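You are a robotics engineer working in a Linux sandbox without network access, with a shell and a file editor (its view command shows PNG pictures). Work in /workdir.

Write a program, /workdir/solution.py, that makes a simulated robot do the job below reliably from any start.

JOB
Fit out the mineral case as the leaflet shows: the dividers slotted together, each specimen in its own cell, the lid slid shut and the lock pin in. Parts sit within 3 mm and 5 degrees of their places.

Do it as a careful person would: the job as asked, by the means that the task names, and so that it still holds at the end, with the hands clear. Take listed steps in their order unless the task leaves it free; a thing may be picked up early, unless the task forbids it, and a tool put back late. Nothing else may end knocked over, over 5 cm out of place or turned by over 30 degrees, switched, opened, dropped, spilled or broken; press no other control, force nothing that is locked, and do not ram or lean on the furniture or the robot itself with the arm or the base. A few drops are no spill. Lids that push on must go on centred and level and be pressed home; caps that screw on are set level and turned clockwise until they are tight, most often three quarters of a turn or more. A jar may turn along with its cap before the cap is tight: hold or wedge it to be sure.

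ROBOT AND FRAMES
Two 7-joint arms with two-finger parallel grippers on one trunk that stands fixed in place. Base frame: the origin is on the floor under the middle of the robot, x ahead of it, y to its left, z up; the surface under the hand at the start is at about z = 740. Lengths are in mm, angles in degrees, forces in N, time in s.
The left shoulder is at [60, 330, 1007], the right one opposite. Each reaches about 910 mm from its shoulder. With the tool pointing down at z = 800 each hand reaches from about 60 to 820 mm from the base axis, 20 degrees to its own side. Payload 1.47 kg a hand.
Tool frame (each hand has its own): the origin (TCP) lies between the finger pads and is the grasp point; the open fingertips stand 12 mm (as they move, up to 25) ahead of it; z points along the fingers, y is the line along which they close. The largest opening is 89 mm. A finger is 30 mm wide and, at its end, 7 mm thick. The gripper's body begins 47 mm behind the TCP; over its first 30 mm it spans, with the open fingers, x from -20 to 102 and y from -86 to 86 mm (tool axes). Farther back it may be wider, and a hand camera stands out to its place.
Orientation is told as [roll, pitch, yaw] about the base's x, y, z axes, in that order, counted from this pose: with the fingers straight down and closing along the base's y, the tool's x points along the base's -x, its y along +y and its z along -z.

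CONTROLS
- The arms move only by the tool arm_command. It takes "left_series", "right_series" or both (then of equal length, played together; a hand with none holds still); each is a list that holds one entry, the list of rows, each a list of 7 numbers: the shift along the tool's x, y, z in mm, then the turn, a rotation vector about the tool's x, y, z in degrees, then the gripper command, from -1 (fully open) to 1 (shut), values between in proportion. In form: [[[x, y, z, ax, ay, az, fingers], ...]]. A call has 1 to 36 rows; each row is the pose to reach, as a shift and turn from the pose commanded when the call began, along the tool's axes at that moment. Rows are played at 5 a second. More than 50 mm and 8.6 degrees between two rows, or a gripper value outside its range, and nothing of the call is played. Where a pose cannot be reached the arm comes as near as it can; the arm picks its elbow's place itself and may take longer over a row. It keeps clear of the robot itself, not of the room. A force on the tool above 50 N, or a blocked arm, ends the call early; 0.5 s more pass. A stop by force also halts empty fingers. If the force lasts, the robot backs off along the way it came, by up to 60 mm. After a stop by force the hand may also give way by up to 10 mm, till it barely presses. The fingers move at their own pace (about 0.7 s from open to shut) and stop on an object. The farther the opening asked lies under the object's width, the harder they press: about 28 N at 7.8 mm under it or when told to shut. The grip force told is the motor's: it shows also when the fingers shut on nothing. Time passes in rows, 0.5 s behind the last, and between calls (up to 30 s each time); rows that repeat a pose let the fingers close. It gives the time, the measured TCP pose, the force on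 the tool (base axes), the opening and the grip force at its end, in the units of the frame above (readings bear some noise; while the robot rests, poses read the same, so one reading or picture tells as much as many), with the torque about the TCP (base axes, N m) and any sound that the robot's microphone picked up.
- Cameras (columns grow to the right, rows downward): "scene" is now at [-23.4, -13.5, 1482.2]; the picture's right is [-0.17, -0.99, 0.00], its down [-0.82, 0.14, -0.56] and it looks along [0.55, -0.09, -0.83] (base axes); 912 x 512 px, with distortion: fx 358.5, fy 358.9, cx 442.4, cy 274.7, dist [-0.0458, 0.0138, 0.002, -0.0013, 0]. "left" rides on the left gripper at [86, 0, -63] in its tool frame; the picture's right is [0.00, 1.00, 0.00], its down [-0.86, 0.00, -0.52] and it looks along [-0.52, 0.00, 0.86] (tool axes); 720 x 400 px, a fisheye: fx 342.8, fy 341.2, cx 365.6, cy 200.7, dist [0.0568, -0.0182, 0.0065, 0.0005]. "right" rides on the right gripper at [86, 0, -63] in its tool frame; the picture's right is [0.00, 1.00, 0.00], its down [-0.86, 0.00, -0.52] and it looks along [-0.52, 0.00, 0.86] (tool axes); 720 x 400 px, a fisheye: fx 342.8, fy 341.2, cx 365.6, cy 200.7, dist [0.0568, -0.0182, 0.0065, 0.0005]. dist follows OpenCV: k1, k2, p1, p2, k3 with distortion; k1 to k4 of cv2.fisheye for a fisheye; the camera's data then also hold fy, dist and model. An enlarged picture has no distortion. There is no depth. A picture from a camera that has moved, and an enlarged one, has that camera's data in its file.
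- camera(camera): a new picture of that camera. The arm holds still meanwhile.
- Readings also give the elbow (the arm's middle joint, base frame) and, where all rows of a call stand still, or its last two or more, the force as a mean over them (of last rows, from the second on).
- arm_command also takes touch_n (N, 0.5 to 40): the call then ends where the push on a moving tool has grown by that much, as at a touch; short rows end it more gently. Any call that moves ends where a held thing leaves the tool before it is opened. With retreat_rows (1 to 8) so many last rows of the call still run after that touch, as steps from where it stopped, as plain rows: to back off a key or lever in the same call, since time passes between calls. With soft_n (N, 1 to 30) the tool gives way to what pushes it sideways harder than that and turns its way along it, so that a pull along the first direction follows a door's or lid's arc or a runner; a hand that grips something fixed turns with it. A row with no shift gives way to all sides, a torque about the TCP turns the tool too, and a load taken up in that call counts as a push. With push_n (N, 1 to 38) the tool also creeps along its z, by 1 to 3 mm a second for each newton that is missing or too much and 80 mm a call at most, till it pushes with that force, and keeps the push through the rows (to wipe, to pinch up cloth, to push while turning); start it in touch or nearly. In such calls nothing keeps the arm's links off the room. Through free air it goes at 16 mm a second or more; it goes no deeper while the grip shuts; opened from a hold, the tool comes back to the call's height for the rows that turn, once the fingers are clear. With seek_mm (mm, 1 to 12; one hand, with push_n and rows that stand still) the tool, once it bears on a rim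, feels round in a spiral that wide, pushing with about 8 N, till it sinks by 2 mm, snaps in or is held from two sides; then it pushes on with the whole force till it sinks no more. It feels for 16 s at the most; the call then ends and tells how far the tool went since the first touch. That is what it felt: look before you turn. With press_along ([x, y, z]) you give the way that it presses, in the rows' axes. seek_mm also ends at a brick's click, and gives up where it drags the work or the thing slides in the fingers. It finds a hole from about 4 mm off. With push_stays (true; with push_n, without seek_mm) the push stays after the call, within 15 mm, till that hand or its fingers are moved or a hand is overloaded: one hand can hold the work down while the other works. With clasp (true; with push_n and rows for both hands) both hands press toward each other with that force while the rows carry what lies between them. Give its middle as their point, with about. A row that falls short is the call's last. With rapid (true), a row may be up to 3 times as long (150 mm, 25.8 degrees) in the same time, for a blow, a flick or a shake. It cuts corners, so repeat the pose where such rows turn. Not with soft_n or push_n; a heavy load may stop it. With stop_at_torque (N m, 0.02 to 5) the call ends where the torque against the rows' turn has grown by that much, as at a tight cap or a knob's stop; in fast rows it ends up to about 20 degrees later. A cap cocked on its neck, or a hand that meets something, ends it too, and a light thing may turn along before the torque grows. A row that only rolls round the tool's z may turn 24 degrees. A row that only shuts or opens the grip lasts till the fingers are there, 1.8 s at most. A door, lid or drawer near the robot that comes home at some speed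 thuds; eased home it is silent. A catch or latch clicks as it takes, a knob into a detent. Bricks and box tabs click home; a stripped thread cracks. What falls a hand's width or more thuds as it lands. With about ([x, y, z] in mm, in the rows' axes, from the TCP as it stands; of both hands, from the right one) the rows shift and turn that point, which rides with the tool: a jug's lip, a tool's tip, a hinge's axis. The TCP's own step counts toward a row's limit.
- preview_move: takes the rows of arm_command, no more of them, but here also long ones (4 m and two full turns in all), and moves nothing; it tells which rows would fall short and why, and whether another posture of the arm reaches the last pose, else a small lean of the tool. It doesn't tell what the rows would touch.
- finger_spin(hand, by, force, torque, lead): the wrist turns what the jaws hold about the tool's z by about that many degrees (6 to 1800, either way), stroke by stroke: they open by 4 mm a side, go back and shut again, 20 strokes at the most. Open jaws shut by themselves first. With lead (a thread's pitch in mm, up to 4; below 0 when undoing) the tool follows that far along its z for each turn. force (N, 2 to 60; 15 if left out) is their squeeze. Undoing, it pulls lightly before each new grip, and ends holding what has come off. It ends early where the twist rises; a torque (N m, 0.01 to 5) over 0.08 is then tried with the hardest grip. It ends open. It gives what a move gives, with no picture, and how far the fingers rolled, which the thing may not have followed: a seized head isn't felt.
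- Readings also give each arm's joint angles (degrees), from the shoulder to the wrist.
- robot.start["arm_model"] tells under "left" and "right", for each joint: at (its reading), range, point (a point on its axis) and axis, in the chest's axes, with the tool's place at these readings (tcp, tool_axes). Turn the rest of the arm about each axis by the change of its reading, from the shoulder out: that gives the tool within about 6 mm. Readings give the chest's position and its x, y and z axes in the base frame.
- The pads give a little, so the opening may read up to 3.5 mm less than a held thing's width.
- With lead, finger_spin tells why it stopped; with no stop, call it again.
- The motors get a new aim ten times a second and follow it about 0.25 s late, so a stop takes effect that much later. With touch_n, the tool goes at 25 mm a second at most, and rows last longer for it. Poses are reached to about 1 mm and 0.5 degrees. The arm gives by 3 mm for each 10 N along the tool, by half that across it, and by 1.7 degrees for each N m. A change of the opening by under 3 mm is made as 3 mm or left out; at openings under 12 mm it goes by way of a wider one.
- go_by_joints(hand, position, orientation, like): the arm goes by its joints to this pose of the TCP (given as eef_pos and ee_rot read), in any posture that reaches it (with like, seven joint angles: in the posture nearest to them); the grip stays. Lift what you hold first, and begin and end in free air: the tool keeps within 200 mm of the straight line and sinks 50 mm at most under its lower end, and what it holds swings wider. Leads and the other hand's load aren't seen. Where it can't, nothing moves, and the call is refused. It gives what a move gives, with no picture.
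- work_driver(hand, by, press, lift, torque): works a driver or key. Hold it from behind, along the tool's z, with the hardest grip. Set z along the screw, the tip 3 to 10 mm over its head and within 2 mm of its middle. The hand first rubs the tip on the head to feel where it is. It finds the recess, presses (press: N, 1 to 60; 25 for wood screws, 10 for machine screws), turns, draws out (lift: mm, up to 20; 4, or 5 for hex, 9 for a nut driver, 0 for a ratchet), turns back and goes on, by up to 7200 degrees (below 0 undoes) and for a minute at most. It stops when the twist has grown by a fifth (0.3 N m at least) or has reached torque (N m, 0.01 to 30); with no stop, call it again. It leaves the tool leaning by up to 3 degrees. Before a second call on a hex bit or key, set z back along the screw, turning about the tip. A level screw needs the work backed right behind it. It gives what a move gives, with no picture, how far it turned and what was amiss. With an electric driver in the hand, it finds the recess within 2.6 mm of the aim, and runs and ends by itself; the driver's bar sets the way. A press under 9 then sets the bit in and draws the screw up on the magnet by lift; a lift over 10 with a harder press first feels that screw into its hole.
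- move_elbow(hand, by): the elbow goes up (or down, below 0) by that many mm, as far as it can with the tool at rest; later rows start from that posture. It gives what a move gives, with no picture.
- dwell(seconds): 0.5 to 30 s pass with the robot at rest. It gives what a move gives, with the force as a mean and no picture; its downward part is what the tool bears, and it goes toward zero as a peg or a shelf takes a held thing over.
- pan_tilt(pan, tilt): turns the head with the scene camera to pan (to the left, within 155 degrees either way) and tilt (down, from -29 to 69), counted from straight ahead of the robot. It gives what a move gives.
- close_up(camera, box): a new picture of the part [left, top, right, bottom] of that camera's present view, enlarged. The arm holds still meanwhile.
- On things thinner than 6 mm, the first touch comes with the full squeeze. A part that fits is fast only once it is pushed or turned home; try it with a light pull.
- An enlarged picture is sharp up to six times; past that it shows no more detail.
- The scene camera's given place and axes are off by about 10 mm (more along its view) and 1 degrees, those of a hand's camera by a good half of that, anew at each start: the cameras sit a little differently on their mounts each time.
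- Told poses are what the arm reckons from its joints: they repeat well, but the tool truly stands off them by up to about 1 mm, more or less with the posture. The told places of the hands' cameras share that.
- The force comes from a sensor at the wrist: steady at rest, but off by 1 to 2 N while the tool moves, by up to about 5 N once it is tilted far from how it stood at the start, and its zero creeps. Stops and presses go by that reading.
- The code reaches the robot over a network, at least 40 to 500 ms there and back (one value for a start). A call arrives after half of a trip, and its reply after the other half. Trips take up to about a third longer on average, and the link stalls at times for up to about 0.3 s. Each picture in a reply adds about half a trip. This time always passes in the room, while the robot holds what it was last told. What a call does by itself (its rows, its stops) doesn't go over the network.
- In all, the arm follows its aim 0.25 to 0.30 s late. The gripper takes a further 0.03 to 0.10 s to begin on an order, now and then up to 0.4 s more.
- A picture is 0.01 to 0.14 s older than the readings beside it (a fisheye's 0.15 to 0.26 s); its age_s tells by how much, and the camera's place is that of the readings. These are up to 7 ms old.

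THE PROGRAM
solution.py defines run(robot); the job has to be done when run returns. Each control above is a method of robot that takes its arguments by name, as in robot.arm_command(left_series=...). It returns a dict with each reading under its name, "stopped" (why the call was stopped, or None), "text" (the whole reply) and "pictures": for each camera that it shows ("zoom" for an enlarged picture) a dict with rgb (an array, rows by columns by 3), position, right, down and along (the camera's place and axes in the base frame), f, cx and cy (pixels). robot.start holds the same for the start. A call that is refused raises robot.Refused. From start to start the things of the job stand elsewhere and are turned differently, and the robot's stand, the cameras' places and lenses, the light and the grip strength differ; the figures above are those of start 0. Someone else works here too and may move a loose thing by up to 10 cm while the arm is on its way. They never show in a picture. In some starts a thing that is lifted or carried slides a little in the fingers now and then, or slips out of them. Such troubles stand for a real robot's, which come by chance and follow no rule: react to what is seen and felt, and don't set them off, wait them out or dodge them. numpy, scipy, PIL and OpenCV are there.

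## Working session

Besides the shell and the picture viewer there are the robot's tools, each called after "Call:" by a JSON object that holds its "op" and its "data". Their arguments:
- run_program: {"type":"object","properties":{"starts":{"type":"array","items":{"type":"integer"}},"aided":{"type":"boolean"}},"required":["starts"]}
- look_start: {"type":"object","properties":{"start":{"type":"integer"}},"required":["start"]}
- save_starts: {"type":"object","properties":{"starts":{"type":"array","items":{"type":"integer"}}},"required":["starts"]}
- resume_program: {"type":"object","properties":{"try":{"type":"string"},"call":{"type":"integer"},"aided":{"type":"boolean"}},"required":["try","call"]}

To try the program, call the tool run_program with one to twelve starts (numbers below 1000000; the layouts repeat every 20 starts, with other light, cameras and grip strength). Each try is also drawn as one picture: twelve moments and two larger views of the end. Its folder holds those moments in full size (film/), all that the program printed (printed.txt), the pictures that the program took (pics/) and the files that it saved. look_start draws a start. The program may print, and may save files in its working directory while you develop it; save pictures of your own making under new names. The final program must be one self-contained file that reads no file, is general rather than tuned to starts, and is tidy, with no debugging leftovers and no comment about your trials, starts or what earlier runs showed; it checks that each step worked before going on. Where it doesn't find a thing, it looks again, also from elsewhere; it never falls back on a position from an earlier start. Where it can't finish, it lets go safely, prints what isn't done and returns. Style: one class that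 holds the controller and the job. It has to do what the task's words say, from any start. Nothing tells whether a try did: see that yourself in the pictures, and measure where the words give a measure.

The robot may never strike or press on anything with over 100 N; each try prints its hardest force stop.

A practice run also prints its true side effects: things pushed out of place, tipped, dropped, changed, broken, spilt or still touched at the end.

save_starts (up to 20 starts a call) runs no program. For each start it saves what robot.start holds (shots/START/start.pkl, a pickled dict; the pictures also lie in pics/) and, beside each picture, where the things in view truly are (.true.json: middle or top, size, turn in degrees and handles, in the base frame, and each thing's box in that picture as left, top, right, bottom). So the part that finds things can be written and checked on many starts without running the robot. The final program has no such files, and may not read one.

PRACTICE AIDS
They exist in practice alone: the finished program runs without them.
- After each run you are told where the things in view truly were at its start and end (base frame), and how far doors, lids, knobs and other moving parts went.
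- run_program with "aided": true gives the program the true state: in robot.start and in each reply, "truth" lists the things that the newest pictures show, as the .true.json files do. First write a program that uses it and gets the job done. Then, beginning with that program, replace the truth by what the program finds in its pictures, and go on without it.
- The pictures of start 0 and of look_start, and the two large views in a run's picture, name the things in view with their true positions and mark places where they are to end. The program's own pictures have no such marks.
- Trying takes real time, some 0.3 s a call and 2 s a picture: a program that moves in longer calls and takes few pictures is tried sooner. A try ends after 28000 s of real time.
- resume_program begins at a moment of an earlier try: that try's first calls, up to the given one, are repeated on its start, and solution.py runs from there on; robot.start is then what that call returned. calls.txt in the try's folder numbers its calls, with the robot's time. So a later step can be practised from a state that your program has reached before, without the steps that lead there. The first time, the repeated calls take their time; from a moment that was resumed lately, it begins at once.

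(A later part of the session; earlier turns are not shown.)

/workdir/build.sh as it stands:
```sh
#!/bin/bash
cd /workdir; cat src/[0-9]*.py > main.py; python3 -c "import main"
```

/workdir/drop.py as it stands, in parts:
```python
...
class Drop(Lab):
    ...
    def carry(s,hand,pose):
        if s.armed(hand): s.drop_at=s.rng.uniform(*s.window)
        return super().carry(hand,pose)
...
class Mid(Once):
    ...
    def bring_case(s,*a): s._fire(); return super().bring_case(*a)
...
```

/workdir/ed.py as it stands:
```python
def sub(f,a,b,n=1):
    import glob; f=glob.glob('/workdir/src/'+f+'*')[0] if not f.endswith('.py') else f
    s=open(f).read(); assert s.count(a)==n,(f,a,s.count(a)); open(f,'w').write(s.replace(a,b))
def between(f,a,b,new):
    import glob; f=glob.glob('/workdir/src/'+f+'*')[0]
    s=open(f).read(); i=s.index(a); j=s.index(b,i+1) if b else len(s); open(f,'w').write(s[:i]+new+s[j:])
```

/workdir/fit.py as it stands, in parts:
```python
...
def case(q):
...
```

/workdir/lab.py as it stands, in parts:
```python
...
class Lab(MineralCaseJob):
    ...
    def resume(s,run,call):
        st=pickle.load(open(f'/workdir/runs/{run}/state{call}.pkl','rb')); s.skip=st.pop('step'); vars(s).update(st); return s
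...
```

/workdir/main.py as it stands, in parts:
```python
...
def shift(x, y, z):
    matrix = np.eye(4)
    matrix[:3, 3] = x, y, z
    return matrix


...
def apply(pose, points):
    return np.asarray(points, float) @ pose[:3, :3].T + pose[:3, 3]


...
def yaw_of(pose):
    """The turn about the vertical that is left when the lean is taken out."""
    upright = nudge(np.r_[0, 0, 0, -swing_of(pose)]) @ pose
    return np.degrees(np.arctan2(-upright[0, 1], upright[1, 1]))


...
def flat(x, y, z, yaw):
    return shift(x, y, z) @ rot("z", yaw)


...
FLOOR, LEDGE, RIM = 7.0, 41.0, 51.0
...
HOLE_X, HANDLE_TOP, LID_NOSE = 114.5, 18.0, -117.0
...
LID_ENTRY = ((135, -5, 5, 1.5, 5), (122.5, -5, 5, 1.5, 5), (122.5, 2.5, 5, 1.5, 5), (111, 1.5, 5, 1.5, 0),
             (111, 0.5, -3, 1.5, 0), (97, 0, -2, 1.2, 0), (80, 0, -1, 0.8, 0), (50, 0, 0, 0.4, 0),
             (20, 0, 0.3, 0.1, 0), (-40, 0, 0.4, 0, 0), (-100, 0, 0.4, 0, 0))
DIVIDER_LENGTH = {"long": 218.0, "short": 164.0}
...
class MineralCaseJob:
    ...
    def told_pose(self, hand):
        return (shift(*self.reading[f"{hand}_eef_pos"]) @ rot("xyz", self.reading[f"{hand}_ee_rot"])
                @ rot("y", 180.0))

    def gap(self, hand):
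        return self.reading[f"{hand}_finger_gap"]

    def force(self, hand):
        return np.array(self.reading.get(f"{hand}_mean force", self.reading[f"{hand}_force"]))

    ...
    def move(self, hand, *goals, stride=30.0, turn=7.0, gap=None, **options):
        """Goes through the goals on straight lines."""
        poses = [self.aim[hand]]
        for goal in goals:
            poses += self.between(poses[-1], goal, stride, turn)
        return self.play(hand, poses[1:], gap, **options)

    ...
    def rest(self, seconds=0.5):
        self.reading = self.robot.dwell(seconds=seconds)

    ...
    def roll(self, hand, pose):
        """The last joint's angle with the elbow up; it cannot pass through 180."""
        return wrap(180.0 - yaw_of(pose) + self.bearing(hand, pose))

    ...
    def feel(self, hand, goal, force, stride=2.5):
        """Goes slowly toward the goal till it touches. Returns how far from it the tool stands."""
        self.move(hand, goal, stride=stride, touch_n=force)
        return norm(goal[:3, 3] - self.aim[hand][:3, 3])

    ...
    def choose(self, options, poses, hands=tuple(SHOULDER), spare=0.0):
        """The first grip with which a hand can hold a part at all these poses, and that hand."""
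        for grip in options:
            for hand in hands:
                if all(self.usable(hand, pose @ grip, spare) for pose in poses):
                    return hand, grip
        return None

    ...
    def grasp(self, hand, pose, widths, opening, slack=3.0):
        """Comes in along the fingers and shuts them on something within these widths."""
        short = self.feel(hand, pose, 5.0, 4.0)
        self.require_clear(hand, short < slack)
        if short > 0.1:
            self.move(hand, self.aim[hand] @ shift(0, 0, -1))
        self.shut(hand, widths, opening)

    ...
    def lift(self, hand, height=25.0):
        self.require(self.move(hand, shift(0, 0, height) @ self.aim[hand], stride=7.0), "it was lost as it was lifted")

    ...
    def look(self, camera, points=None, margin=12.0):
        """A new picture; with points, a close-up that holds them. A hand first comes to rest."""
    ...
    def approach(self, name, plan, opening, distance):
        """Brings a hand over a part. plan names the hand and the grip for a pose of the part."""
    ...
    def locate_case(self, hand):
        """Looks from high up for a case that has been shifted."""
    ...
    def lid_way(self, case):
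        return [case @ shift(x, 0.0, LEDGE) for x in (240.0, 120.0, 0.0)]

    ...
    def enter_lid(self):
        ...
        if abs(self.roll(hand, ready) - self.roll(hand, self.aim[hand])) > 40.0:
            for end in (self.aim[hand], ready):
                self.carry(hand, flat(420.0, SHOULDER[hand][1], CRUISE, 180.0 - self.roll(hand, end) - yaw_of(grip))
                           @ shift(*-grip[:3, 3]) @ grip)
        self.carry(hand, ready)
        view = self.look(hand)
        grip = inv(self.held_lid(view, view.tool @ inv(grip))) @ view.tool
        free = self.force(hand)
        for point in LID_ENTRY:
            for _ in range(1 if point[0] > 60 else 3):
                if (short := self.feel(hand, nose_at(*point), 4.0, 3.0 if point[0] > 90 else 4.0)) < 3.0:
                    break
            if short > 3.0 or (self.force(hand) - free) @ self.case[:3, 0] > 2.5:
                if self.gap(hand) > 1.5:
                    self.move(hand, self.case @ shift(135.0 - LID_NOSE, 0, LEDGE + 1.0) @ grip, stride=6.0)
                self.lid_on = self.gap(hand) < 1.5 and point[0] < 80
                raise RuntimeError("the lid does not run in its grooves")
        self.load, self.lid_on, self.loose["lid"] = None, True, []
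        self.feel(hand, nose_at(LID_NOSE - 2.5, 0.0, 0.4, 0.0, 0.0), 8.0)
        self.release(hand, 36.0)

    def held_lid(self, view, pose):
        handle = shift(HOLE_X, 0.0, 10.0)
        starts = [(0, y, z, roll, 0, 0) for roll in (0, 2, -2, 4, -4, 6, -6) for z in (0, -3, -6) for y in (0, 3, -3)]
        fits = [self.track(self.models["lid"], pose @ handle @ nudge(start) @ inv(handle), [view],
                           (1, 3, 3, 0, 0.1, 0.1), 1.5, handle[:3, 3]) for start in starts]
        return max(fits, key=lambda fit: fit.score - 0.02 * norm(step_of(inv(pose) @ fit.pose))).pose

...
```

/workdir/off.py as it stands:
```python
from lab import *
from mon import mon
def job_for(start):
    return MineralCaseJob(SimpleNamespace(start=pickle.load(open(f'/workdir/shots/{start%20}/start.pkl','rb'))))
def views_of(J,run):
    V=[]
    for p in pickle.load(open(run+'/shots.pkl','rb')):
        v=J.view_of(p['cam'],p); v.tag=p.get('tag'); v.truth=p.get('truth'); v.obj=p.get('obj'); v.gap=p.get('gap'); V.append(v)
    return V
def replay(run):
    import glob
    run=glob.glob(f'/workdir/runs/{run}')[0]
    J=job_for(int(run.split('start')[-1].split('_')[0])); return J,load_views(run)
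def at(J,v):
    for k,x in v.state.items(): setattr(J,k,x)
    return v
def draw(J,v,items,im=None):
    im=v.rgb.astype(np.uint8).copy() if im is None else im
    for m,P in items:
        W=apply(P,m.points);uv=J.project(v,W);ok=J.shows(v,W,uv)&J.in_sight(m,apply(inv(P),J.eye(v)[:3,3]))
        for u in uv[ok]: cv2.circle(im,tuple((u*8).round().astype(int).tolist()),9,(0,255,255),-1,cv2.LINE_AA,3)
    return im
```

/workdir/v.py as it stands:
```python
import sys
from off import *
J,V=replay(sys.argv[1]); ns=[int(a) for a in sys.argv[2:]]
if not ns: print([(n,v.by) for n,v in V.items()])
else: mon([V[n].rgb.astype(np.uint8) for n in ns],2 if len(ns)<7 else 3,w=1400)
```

```bash
cd /workdir; ls runs/037_start51/pics; sed -n '746,756p' runs/036_start51/calls.txt | tr '\n' ';'; python3 v.py 037_start51 22
```

```text
835_right.json
835_right.png
746 1400.2 s arm_command;747 1401.9 s arm_command;748 1403.5 s arm_command;749 1405.8 s arm_command;750 1408.1 s arm_command;751 1409.4 s arm_command;752 1410.4 s arm_command;753 1411.4 s arm_command;754 1412.5 s arm_command;755 1417.1 s arm_command;756 1419.0 s arm_command;
```

View /workdir/pics/a.png

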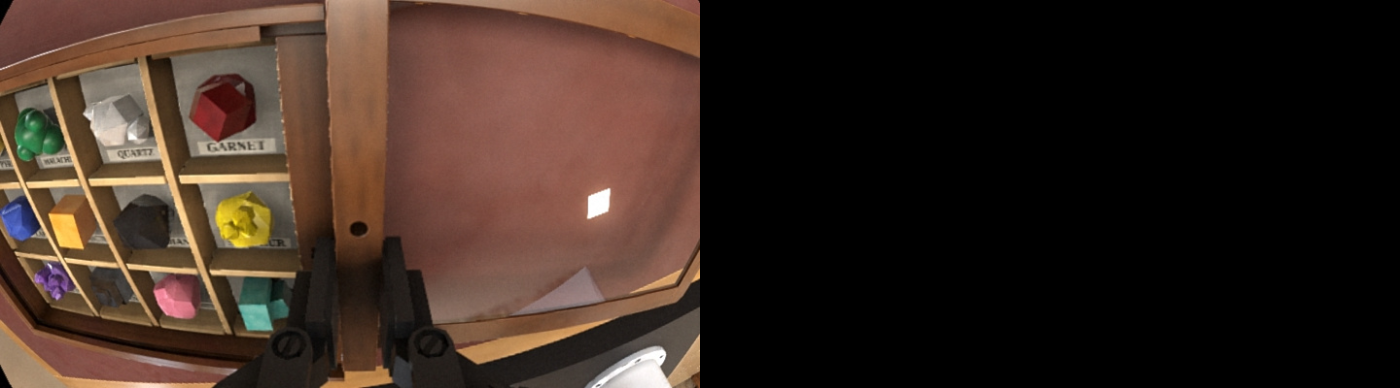

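```bash
cd /workdir; python3 v.py 036_start51 129 175; ls runs/036_start51/film; diff <(cut -d' ' -f1-4 runs/036_start51/calls.txt | head -754) <(cut -d' ' -f1-4 runs/037_start51/calls.txt | head -754) | head -8
```

```text
00_0s.png
01_71s.png
02_175s.png
03_412s.png
04_897s.png
05_1117s.png
06_1268s.png
07_1524s.png
08_1634s.png
09_1682s.png
10_1728s.png
11_1810s.png
633,688c633,688
< 633 1173.5 s arm_command
< 634 1175.0 s arm_command
< 635 1176.7 s arm_command
< 636 1178.1 s arm_command
< 637 1179.8 s go_by_joints
< 638 1179.9 s close_up
< 639 1180.1 s close_up
```

View /workdir/pics/a.png

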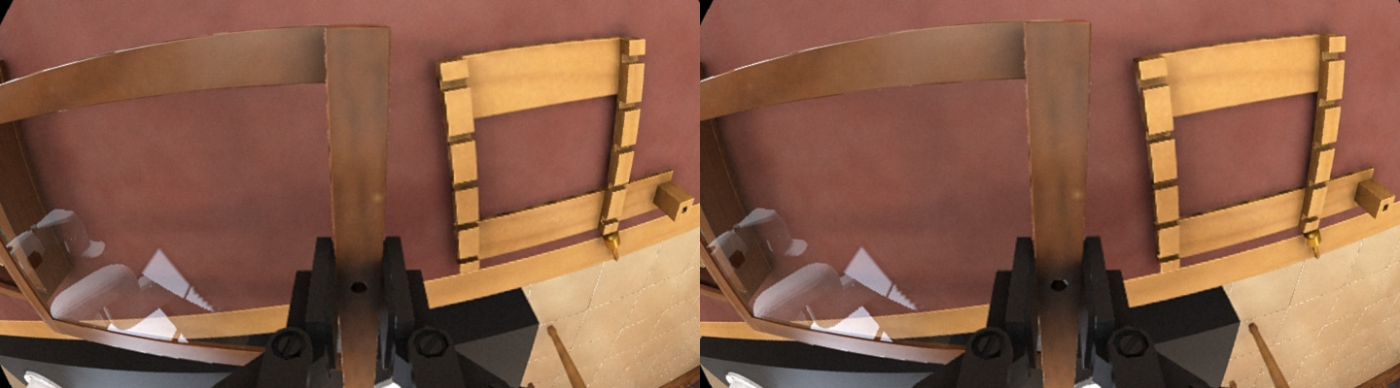

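```bash
cd /workdir; cat > solution.py <<'EOF'
import sys; sys.path.insert(0,'/workdir')
from drop import *
class X(Lab):
    def slide_lid(self):
        hand, _, _ = self.approach("lid", lambda pose: self.choose(LID_GRIPS, [pose]), 36.0, 150.0)
        self.locate_case(hand)
        self.bring_case(self.closable)
        hand, grip, pose = self.approach("lid", lambda pose: self.choose(LID_GRIPS, [pose, *self.lid_way(self.case)]), 36.0, 150.0)
        self.grasp(hand, pose @ grip, (11.0, 19.0), 36.0)
        self.lift(hand, 25.0)
        def nose_at(x, y, z, dip, skew):
            return self.case @ flat(x, y, LEDGE + z, skew) @ rot("y", -dip) @ shift(-LID_NOSE, 0, 0) @ grip
        ready = shift(0, 0, 20) @ nose_at(*LID_ENTRY[0])
        if abs(self.roll(hand, ready) - self.roll(hand, self.aim[hand])) > 40.0:
            for end in (self.aim[hand], ready):
                self.carry(hand, flat(420.0, SHOULDER[hand][1], CRUISE, 180.0 - self.roll(hand, end) - yaw_of(grip)) @ shift(*-grip[:3, 3]) @ grip)
        self.carry(hand, ready)
        view = self.look(hand); grip = inv(self.held_lid(view, view.tool @ inv(grip))) @ view.tool
        free=self.force(hand); R=self.case[:3,:3]
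        for p in LID_ENTRY[:8]: self.feel(hand,nose_at(*p),4.0,3.0)
        def F(): self.rest(); return ((self.force(hand)-free)@R).round(1).tolist()
        def nose(): return apply(inv(self.case)@self.told_pose(hand)@inv(grip),(LID_NOSE,0,0))[0]
        for y,z,dip,skew in [(0,.4,0,0),(0,-.4,0,0),(0,1.2,0,0),(0,.4,.5,0),(0,.4,-.5,0),(1.2,.4,0,0),(-1.2,.4,0,0),(0,.4,0,.6),(0,.4,0,-.6),(0,.4,0,0),(0,-.4,0,0),(0,0,0,0),(0,0,0,0)]:
            self.move(hand,nose_at(40,y,z,dip,skew),stride=4); out=[]
            for x in (0,-50,-100):
                left=self.feel(hand,nose_at(x,y,z,dip,skew),4.0,4.0); out.append((round(nose()),F()))
                if left>3:
                    x0=nose(); out.append('CATCH')
                    for k in range(1,5): self.move(hand,nose_at(x0-k,y,z,dip,skew)); out.append((round(nose(),1),F()))
                    break
            print((y,z,dip,skew),*out)
            self.move(hand,nose_at(40,y,z,dip,skew),stride=6)
        raise SystemError
def run(robot): X(robot).resume('031_start51',566).run()
EOF
```

```text
(no output)
```

Call:
{"op": "resume_program", "data": {"try": "031_start51", "call": 566}}

```text
start 51: the program ran to its end; ended at 1395 s after 191 calls; force stops 0; side effects: mc lid is still touched; picture: runs/038_start51/film.png
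truly, at the start (base frame, mm): mineral case middle [449.0, -150.0, 765.0], turned -87.0 degrees; short divider middle [290.0, -445.0, 757.0], turned -90.0 degrees; short divider middle [320.0, -445.0, 757.0], turned -90.0 degrees; short divider middle [350.0, -445.0, 757.0], turned -90.0 degrees; long divider middle [380.0, -445.0, 757.0], turned -90.0 degrees; long divider middle [410.0, -445.0, 757.0], turned -90.0 degrees; pyrite specimen middle [300.0, 372.0, 755.0], turned -5.0 degrees; malachite specimen middle [359.0, 191.0, 755.0], turned 64.0 degrees; quartz specimen middle [538.0, 179.0, 755.0], turned -62.0 degrees; garnet specimen middle [332.0, 75.0, 753.0], turned 101.0 degrees; lapis specimen middle [287.0, -50.0, 754.0], turned 15.0 degrees; calcite specimen middle [524.0, 88.0, 753.0], turned -101.0 degrees; obsidian specimen middle [443.0, 162.0, 755.0], turned -84.0 degrees; sulphur specimen middle [595.0, 257.0, 755.0], turned 169.0 degrees; amethyst specimen middle [513.0, 318.0, 755.0], turned -15.0 degrees; galena specimen middle [594.0, -14.0, 754.0], turned 5.0 degrees
truly, at the end (base frame, mm): mineral case middle [450.0, 22.0, 765.0], turned -109.0 degrees; short divider middle [434.0, -26.0, 757.0], turned -19.0 degrees; short divider middle [469.0, 76.0, 757.0], turned -19.0 degrees; short divider middle [451.0, 25.0, 757.0], turned -19.0 degrees; long divider middle [426.0, 34.0, 757.0], turned -109.0 degrees; long divider middle [477.0, 16.0, 757.0], turned 71.0 degrees; pyrite specimen middle [529.0, 83.0, 762.0], turned -110.0 degrees; malachite specimen middle [511.0, 34.0, 762.0], turned -109.0 degrees; quartz specimen middle [494.0, -19.0, 762.0], turned -109.0 degrees; garnet specimen middle [477.0, -70.0, 760.0], turned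 -109.0 degrees; lapis specimen middle [478.0, 101.0, 761.0], turned -109.0 degrees; calcite specimen middle [460.0, 51.0, 760.0], turned -110.0 degrees; obsidian specimen middle [443.0, -1.0, 762.0], turned -109.0 degrees; sulphur specimen middle [426.0, -52.0, 762.0], turned -109.0 degrees; amethyst specimen middle [427.0, 119.0, 762.0], turned -109.0 degrees; galena specimen middle [410.0, 68.0, 761.0], turned -109.0 degrees
(0, 0.4, 0, 0) (-1, [0.3, 0.3, -0.1]) (-51, [-0.1, 0.0, 0.8]) (-101, [0.2, 0.3, 1.1])
(0, -0.4, 0, 0) (-1, [0.3, 0.3, 0.1]) (-51, [0.7, -0.1, 1.5]) (-101, [0.6, 0.1, 1.4])
(0, 1.2, 0, 0) (-1, [0.4, -0.0, 0.1]) (-51, [0.4, -0.0, 0.0]) (-101, [0.4, -0.0, 0.2])
(0, 0.4, 0.5, 0) (-1, [0.0, 0.1, 0.4]) (-30, [-1.3, -0.0, -2.3]) CATCH (np.float64(-29.5), [1.9, 0.4, -1.7]) (np.float64(-30.3), [2.4, -0.7, -2.0]) (np.float64(-30.8), [2.9, 0.1, -1.7]) (np.float64(-31.6), [3.1, 0.3, -1.6])
(0, 0.4, -0.5, 0) (40, [-0.2, -0.2, 1.5]) CATCH (np.float64(39.4), [0.7, -0.3, 1.8]) (np.float64(39.0), [3.1, -1.7, 3.4]) (np.float64(37.4), [1.7, -1.3, 2.3]) (np.float64(36.1), [0.7, -0.4, 1.4])
(1.2, 0.4, 0, 0) (0, [0.2, -1.0, 0.5]) (-50, [0.8, 0.1, 1.5]) (-76, [0.3, -0.4, 1.3]) CATCH (np.float64(-77.0), [0.4, -0.2, 1.1]) (np.float64(-78.2), [0.2, 0.2, 1.1]) (np.float64(-79.3), [0.3, -0.1, 1.5]) (np.float64(-80.2), [0.4, -0.1, 1.6])
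(-1.2, 0.4, 0, 0) (0, [0.7, 1.7, 1.1]) (-50, [0.1, 0.9, 0.9]) (-74, [0.4, 0.5, 1.9]) CATCH (np.float64(-74.0), [1.5, 2.5, 1.6]) (np.float64(-76.1), [0.9, 1.8, 1.8]) (np.float64(-76.9), [1.2, 1.1, 1.8]) (np.float64(-77.5), [0.9, 1.0, 1.8])
(0, 0.4, 0, 0.6) (20, [0.4, 0.5, 1.2]) CATCH (np.float64(20.1), [2.3, -1.7, 1.2]) (np.float64(19.7), [2.1, -1.8, 1.1]) (np.float64(18.0), [2.1, -1.6, 1.0]) (np.float64(17.4), [2.6, -2.2, 0.5])
(0, 0.4, 0, -0.6) (1, [1.5, 2.4, 0.5]) (-49, [0.6, -0.1, 0.2]) (-100, [0.6, 0.7, 0.1])
(0, 0.4, 0, 0) (0, [0.3, -0.4, 0.3]) (-50, [0.4, 0.1, 0.3]) (-100, [0.1, -1.1, 0.4])
(0, -0.4, 0, 0) (1, [0.4, -0.1, 0.5]) (-50, [0.7, 0.1, 1.6]) (-97, [0.7, -0.5, 1.7]) CATCH (np.float64(-98.0), [0.8, 0.1, 1.3]) (np.float64(-98.7), [0.8, -0.1, 1.2]) (np.float64(-99.9), [0.7, -0.0, 1.2]) (np.float64(-100.8), [0.5, -0.1, 1.2])
(0, 0, 0, 0) (0, [0.4, -0.1, 0.6]) (-50, [0.5, -0.2, -0.0]) (-100, [0.2, -0.1, 1.7])
(0, 0, 0, 0) (0, [0.2, 0.0, 0.2]) (-50, [0.3, -0.1, 0.4]) (-100, [0.2, -0.2, 0.5])
ne 1818, in run
    while steps and self.attempt(*steps[0][1:]):
                    ~~~~~~~~~~~~^^^^^^^^^^^^^^^
  File "/workdir/lab.py", line 70, in attempt
    return super().attempt(step,*a)
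           ~~~~~~~~~~~~~~~^^^^^^^^^
  File "/workdir/main.py", line 1805, in attempt
    step(*arguments)
    ~~~~^^^^^^^^^^^^
  File "solution.py", line 33, in slide_lid
    raise SystemError
SystemError
```

```bash
cd /workdir; cat > /tmp/e.py <<'EOF'
from ed import *
between('80','        for point in LID_ENTRY:','        self.load, self.lid_on, self.loose["lid"] = None','''        for point in LID_ENTRY:
            force, tries = (4.0, 1) if point[0] > 60 else (7.0, 3)
            arrived = any(self.feel(hand, nose_at(*point), force, 3.0 if point[0] > 90 else 4.0) < 3.0 for _ in range(tries))
            if not arrived or (self.force(hand) - free) @ self.case[:3, 0] > 0.6 * force:
                if self.gap(hand) > 1.5:
                    self.move(hand, self.case @ shift(135.0 - LID_NOSE, 0, LEDGE + 1.0) @ grip, stride=6.0)
                self.lid_on = self.gap(hand) < 1.5 and point[0] < 80
                raise RuntimeError("the lid does not run in its grooves")
''')
sub('00','(20, 0, 0.3, 0.1, 0), (-40, 0, 0.4, 0, 0), (-100, 0, 0.4, 0, 0))','(20, 0, 0.4, 0.1, 0), (-40, 0, 0.6, 0, 0), (-100, 0, 0.6, 0, 0))')
sub('80','nose_at(LID_NOSE - 2.5, 0.0, 0.4, 0.0, 0.0)','nose_at(LID_NOSE - 2.5, 0.0, 0.6, 0.0, 0.0)')
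EOF
PYTHONPATH=. python3 /tmp/e.py; ./build.sh; grep -n "DROP\|TROUBLE\|=====\|SURVEY\|inspect" runs/035_start40/log.txt | cut -c1-170 | sed -n '/lock_lid/,$p' | head -32; ls runs/035_start40/pics | tail -3;  grep -n "close_up\|camera" runs/035_start40/log.txt | sed -n '1,200p' | awk -F'[#: ]' '$1>215 && $1<330{printf "%s:%s ", $3,$5}'
```

```text
144:   ===== lock_lid () after call 113 real 240
155:   SURVEY (490.7 112.4 740.0 | yaw -65.50 tilt 0.0) {'pin': [[366.0, -631.0]], 'lid': []}
164:   find inspect (362.6 -629.0 747.0 | yaw -28.09 tilt 0.0) moved [-3.9  0.1  0.   0.   0.   1.9] score 0.90/124
170:   DROP at row 15 of 18 (469.2 -624.4 845.0 | yaw 53.47 tilt 0.0)
173:   TROUBLE it was lost on the way
186:   SURVEY (490.6 112.5 740.0 | yaw -65.49 tilt 0.0) {'pin': [[448.0, -658.0]], 'lid': []}
195:   SURVEY (490.6 112.5 740.0 | yaw -65.49 tilt 0.0) {'pin': [[448.0, -658.0]], 'lid': []}
204:   find inspect (446.9 -656.6 747.0 | yaw -121.53 tilt 0.0) moved [-0.4 -2.1  0.   0.   0.  -1.5] score 0.95/124
215:   DROP at row 21 of 25 (534.9 -95.8 867.6 | yaw 106.64 tilt 31.6)
218:   TROUBLE it was lost on the way
231:   SURVEY (490.8 112.4 740.0 | yaw -65.51 tilt 0.0) {'pin': [[448.0, 162.0]], 'lid': []}
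240:   SURVEY (490.8 112.4 740.0 | yaw -65.51 tilt 0.0) {'pin': [[448.0, 162.0]], 'lid': []}
249:   find inspect (464.0 162.9 792.0 | yaw 25.25 tilt 0.0) moved [15.4 -3.3  0.   0.   0.  10.8] score 0.31/124
252:   find inspect (449.4 160.6 792.0 | yaw -155.14 tilt 0.0) moved [-2.9  2.6  0.   0.   0.  -9.6] score 0.31/124
255:   find inspect (429.6 175.0 792.0 | yaw -66.36 tilt 0.0) moved [ 1.7 15.2  0.   0.   0.  -0.8] score 0.35/124
258:   find inspect (524.9 -27.2 747.0 | yaw 5.79 tilt 0.0) moved [-6.1 -0.7  0.   0.   0.   5.8] score 0.23/124
265:   find inspect (586.5 559.9 747.0 | yaw 27.58 tilt 0.0) moved [ 11.2  19.2   0.    0.    0.  -22.4] score 0.15/124
276:   SURVEY (490.8 112.6 740.0 | yaw -65.51 tilt 0.0) {'pin': [[448.0, 162.0]], 'lid': []}
281:   find inspect (459.0 161.2 792.0 | yaw 23.67 tilt 0.0) moved [10.  -3.9  0.   0.   0.   9.2] score 0.34/124
284:   find inspect (449.3 160.7 792.0 | yaw -155.18 tilt 0.0) moved [-2.8  2.6  0.   0.   0.  -9.7] score 0.31/124
287:   find inspect (429.6 174.9 792.0 | yaw -66.58 tilt 0.0) moved [ 1.9 15.1  0.   0.   0.  -1.1] score 0.35/124
290:   find inspect (524.5 -27.2 747.0 | yaw 7.12 tilt 0.0) moved [-6.5 -0.7  0.   0.   0.   7.1] score 0.23/124
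297:   find inspect (567.7 541.1 747.0 | yaw 62.95 tilt 0.0) moved [-15.3  21.5   0.    0.    0.   13. ] score 0.13/124
306:   find inspect (515.5 -31.0 747.0 | yaw -149.22 tilt 0.0) moved [2.  1.9 0.  0.  0.  0.8] score 0.38/124
311:   find inspect (391.3 -460.7 747.0 | yaw 176.51 tilt 0.0) moved [ 0.2  2.2  0.   0.   0.  -3.5] score 0.25/124
318:   find inspect (440.5 16.7 792.0 | yaw -65.41 tilt 0.0) moved [ 24.2 -12.    0.    0.    0.   -9.9] score 0.65/124
323:   find inspect (514.8 9.4 747.0 | yaw 114.64 tilt 0.0) moved [ 20.4 -23.2   0.    0.    0.  -25.4] score 0.53/124
336:   find inspect (476.8 76.2 792.0 | yaw 114.50 tilt 0.0) moved [11.7  0.8  0.   0.   0.   0. ] score 0.59/124
349:   find inspect (525.0 -27.8 747.0 | yaw -163.93 tilt 0.0) moved [-11.3   1.2   0.    0.    0.   -3.9] score 0.36/124
362:   find inspect (481.4 196.9 792.0 | yaw -65.56 tilt 0.0) moved [-10.7 -14.7   0.    0.    0.    9.9] score 0.60/124
381:   SURVEY (490.8 112.6 740.0 | yaw -65.51 tilt 0.0) {'pin': [[448.0, 162.0]], 'lid': []}
390:   SURVEY (490.8 112.6 740.0 | yaw -65.51 tilt 0.0) {'pin': [[448.0, 162.0]], 'lid': []}
995_zoom.png
998_zoom.json
998_zoom.png
177:scene 178:scene 179:scene 180:scene 181:scene 182:scene 183:scene 184:scene 185:scene 186:scene 187:scene 188:scene 189:scene 190:scene 191:scene 195:right 198:right 201:right 204:right 207:right 210:scene 214:left 217:scene 218:scene 219:scene 220:scene 221:scene 222:scene 223:scene 224:scene 228:right 231:right 234:right 237:right 240:scene 244:left 247:left 250:scene 254:right 257:right 260:right 263:right 266:right 269:right 272:right 275:right 278:scene 282:left 
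```

```bash
cd /workdir; python3 v.py 035_start40 195 204 254 180
```

```text
(no output)
```

View /workdir/pics/a.png

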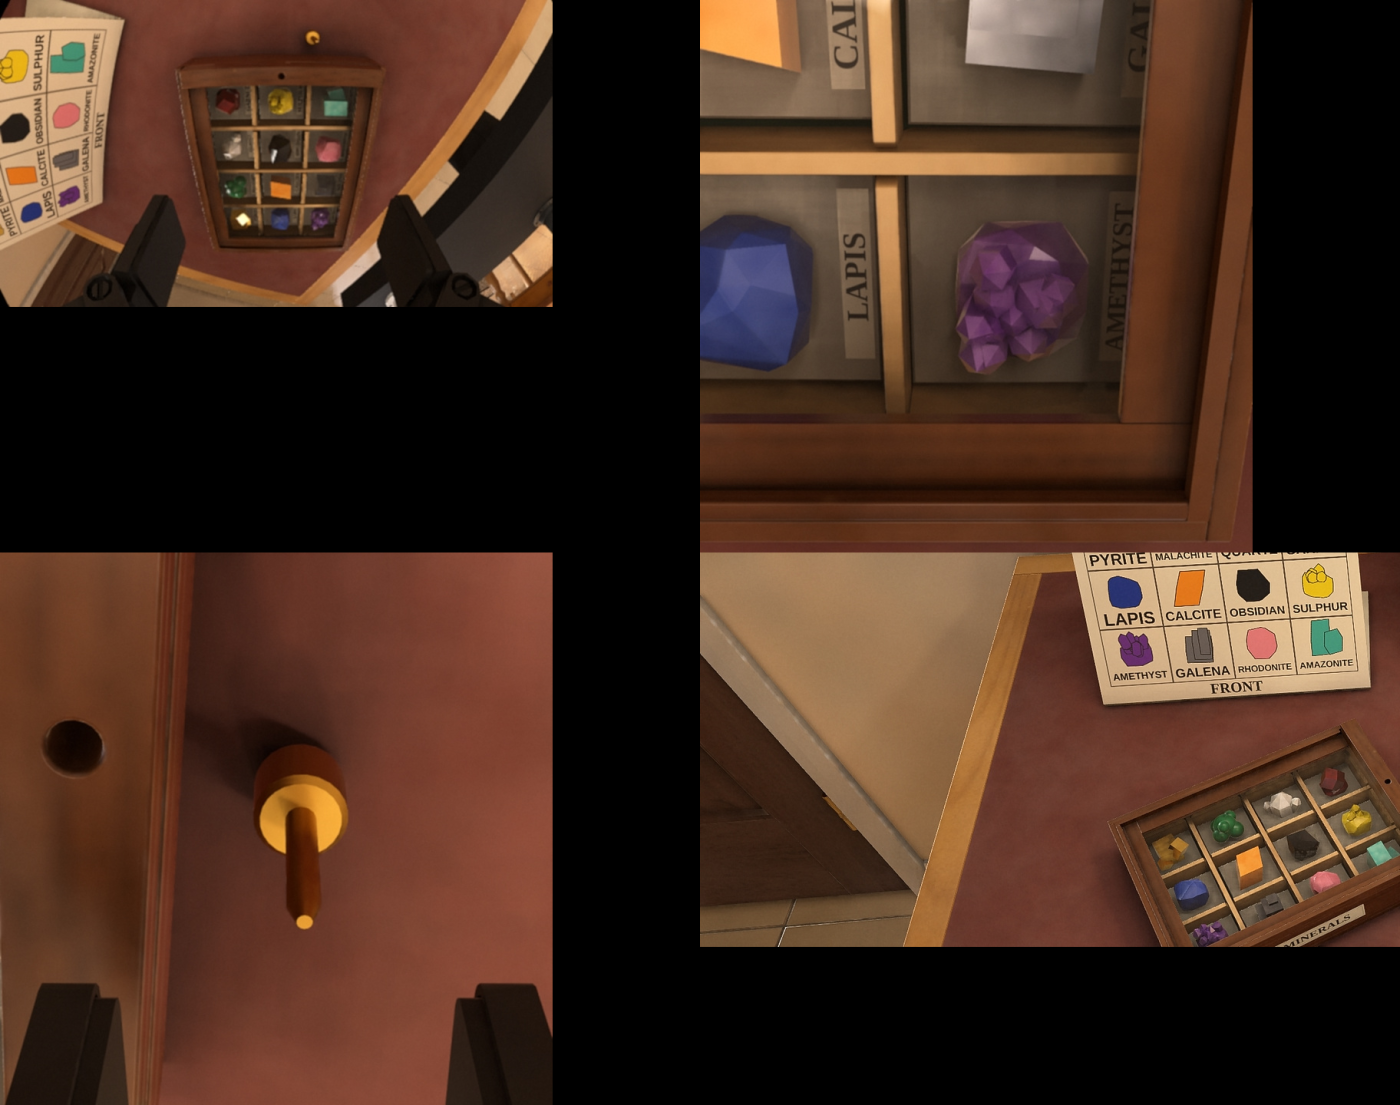

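```bash
cd /workdir; sed -n '106,114p' runs/034_start39/log.txt | cut -c1-120; grep -n "held lid\|TROUBLE" runs/034_start39/log.txt | cut -c1-100; n=$(grep -n "held lid" runs/034_start39/log.txt | head -1 | cut -d: -f1); sed -n "$((n-48)),$((n))p" runs/034_start39/log.txt | grep "LEAN\|inspect\|close_up [lr]\|camera [lr]\|SURVEY" | cut -c1-130; python3 v.py 034_start39 88 
```

```text
#89 camera scene
   SURVEY (427.2 -138.8 740.0 | yaw 109.17 tilt 0.0) {'pin': [[358.0, -558.0]], 'lid': [[758.0, -122.0]]}
#90 camera scene
#91 t1014.9 go_by_joints hand=right position=[400.0, -330.0, 1000.0] -> [400.7, -328.5, 1000.3] [0.3, -0.2, -179.7] F[0.
#92 t1021.6  right=26 -> [412.6, -24.3, 932.2] [-0.2, 2.4, 18.2] F[-0.2, -1.3, -0.1]  gap 36.0 q[36, 3, 5, 119, 0, 60, -
#94 close_up right
   find inspect (443.7 -132.4 751.6 | yaw 108.79 tilt 2.6) moved [ 2.1 -3.5  1.1  0.   0.   0.1] score 0.50/351
   LEAN (443.6 -132.6 761.0 | yaw 109.22 tilt 1.5) 0.62/344 4s
#95 t1033.6  right=26 -> [400.8, -328.4, 999.9] [-0.1, 0.2, -179.7] F[0.2, -0.8, -0.5]  gap 36.0 q[-1, -27, 1, 137, 0, 7
50:   TROUBLE it was lost on the way
93:   TROUBLE it was lost on the way
503:   TROUBLE the left hand did not get there
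593:   held lid [ 1.   1.6  0.6 -0.   0.1 -0.3]
653:   TROUBLE it was lost on the way
693:   TROUBLE it was lost on the way
#473 close_up right
   find inspect (421.0 -138.1 743.0 | yaw 109.23 tilt 0.6) moved [ 12.5 -14.    1.8   0.   -0.   -0. ] score 0.41/343
   LEAN (428.4 -138.8 769.1 | yaw 109.14 tilt 3.4) 0.65/335 4s
#476 camera right
   LEAN (425.4 -110.5 750.6 | yaw 108.89 tilt 0.7) 0.59/318 6s
#479 close_up right
   find inspect (429.4 -121.3 750.2 | yaw 109.21 tilt 0.7) moved [-11.5  -0.4  -0.3   0.   -0.    0.3] score 0.44/351
   LEAN (421.9 -138.7 792.3 | yaw 109.19 tilt 0.5) 0.64/326 5s
#482 camera right
   LEAN (438.6 -135.0 773.8 | yaw 110.04 tilt 5.4) 0.79/97 5s
#485 close_up right
   find inspect (430.6 -138.6 774.0 | yaw 109.12 tilt 5.4) moved [-0.7  8.8  0.1  0.  -0.  -0.9] score 0.55/351
   LEAN (443.9 -133.0 758.3 | yaw 109.23 tilt 1.6) 0.62/351 4s
#488 camera right
   LEAN (429.1 -140.6 767.3 | yaw 108.99 tilt 0.4) 0.69/269 5s
#491 close_up right
   find inspect (426.8 -138.6 761.5 | yaw 109.14 tilt 0.4) moved [ 2.7  1.6 -5.8  0.   0.   0.1] score 0.61/351
   LEAN (433.4 -136.2 759.3 | yaw 109.36 tilt 4.9) 0.62/351 4s
#494 camera right
   LEAN (313.9 -199.6 788.6 | yaw 46.02 tilt 19.0) 0.46/248 6s
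#497 close_up right
   find inspect (299.0 -212.2 777.5 | yaw 48.87 tilt 19.0) moved [-21.9   2.5  -4.2  -0.   -0.    2.9] score 0.55/351
   LEAN (299.4 -212.0 772.8 | yaw 48.09 tilt 19.7) 0.94/351 5s
#500 close_up right
   find inspect (299.4 -212.1 772.5 | yaw 48.08 tilt 19.7) moved [-0.1 -0.1 -0.3 -0.  -0.  -0. ] score 0.93/351
#503 camera right
#506 close_up right
   find inspect (299.6 -212.2 772.6 | yaw 48.04 tilt 19.7) moved [ 0.1 -0.2  0.1 -0.   0.  -0. ] score 0.91/351
#513 camera right
```

```bash
cd /workdir; sed -n 232,250p src/60_table.py; grep -n "def search" -A42 src/50_fit.py | head -75
```

```text
        rests = [shift(0, 0, z) for z in (0.0, 13.0, RIM)] + [
            shift(0, 0, 2.0 * tilt) @ rot("z", way) @ rot("x", tilt) @ rot("z", -way)
            for tilt in (4, 9, 15) for way in range(0, 360, 45)]
        for reach, turns in ((span, np.arange(-40, 41, 2)), (25.0, np.arange(-4, 5, 2))):
            level = flat(*pose[:2, 3], TABLE, yaw_of(pose))
            fit = max((self.find(self.models["lid"], views, level @ rest, reach, turns, 2.5, 2, (10, 10, 10, 5, 5, 5))
                       for rest in rests), key=lambda fit: fit.score - 20.0 / (fit.seen + 1))
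            pose = fit.pose
        return fit

    def mineral_side(self, views, plate):
        """A specimen's pose, with its x uphill, from that of its base. The base's underside is plain."""
        plate = plate @ rot("x", 180.0 * (plate[2, 2] < 0.0))
        view = max(views, key=lambda view: apply(inv(plate), self.eye(view)[:3, 3])[2])
        tone, shown = self.sample(view, self.lattice(plate, *[np.arange(-19.0, 20.0)] * 2, 2.0), view.tone.mean(-1))
        plain = shown.mean() > 0.3 and np.percentile(abs(tone[shown] / np.median(tone[shown]) - 1.0), 85) < 0.08
        pose = plate @ rot("x", 180.0 * plain) @ shift(0, 0, -4)
        return max((pose @ rot("z", turn) for turn in (0, 90, 180, 270)), key=lambda pose: pose[2, 0])

96:    def search(self, model, views, frame, span, yaws, cell, count=1, apart=6.0):
97-        """The poses in the frame's xy plane, within span of its origin, where the model's level
98-        edges correlate best with the pictures; the best comes first."""
99-        level = abs(model.along[:, 2]) < 0.1
100-        spots = model.points[level, 0] + 1j * model.points[level, 1]
101-        across = 1j * (model.along[level, 0] + 1j * model.along[level, 1])
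102-        heights = np.round(model.points[level, 2] / 2.0)
103-        extent = np.broadcast_to(span, 2)
104-        size = [fft.next_fast_len(int(2 * (half + abs(spots).max()) / cell) + 4) for half in extent]
105-        xs, ys = ((np.arange(n) - n // 2) * cell for n in size)
106-        layers = [(chosen, fft.fft2(self.edge_field(
107-            views, self.lattice(frame, xs, ys, model.points[level, 2][chosen].mean()), cell, model.shade)))
108-            for chosen in (heights == height for height in np.unique(heights))]
109-        inside = (abs(xs) <= extent[0]) & (abs(ys) <= extent[1])[:, None]
110-        power = 1 if model.shade else 2
111-        candidates = []
112-        for yaw in yaws:
113-            turn, spectrum = np.exp(1j * np.radians(yaw)), 0.0
114-            shown = self.in_sight(model, apply(inv(frame @ rot("z", yaw)), self.eye(views[0])[:3, 3]))[level]
115-            for layer, field in layers:
116-                chosen = layer & shown
117-                at = spots[chosen] * turn / cell
118-                template = np.zeros(field.shape, np.complex64)
119-                np.add.at(template, (np.round(at.imag).astype(int), np.round(at.real).astype(int)),
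120-                          (across[chosen] * turn) ** power)
121-                spectrum = spectrum + field * fft.fft2(template).conj()
122-            score = np.where(inside, fft.ifft2(spectrum).real / shown.sum(), -1.0).astype(np.float32)
123-            rows, columns = np.nonzero(inside & (score >= cv2.dilate(score, np.ones((5, 5), np.uint8))))
124-            best = np.argsort(-score[rows, columns])[:count]
125-            candidates += [(score[r, c], xs[c] + 1j * ys[r], turn) for r, c in zip(rows[best], columns[best])]
126-        kept = []
127-        for score, place, turn in sorted(candidates, key=lambda candidate: -candidate[0]):
128-            if all(abs(place - other) + abs(turn - other_turn) * abs(spots).max() > apart for _, other, other_turn in kept):
129-                kept.append((score, place, turn))
130-                if len(kept) == count:
131-                    break
132-        return [SimpleNamespace(pose=frame @ flat(place.real, place.imag, 0.0, np.angle(turn, deg=True)), match=score)
133-                for score, place, turn in kept]
134-
135-    def find(self, model, views, frame, span, yaws, cell, tries=4, spread=ON_TABLE):
136-        """The best fit that tracking makes of the search's best candidates."""
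137-        fits = [self.track(model, candidate.pose, views, spread, reach=2.5 * max(cell, 1.0))
138-                for candidate in self.search(model, views, frame, span, yaws, cell, tries)]
```

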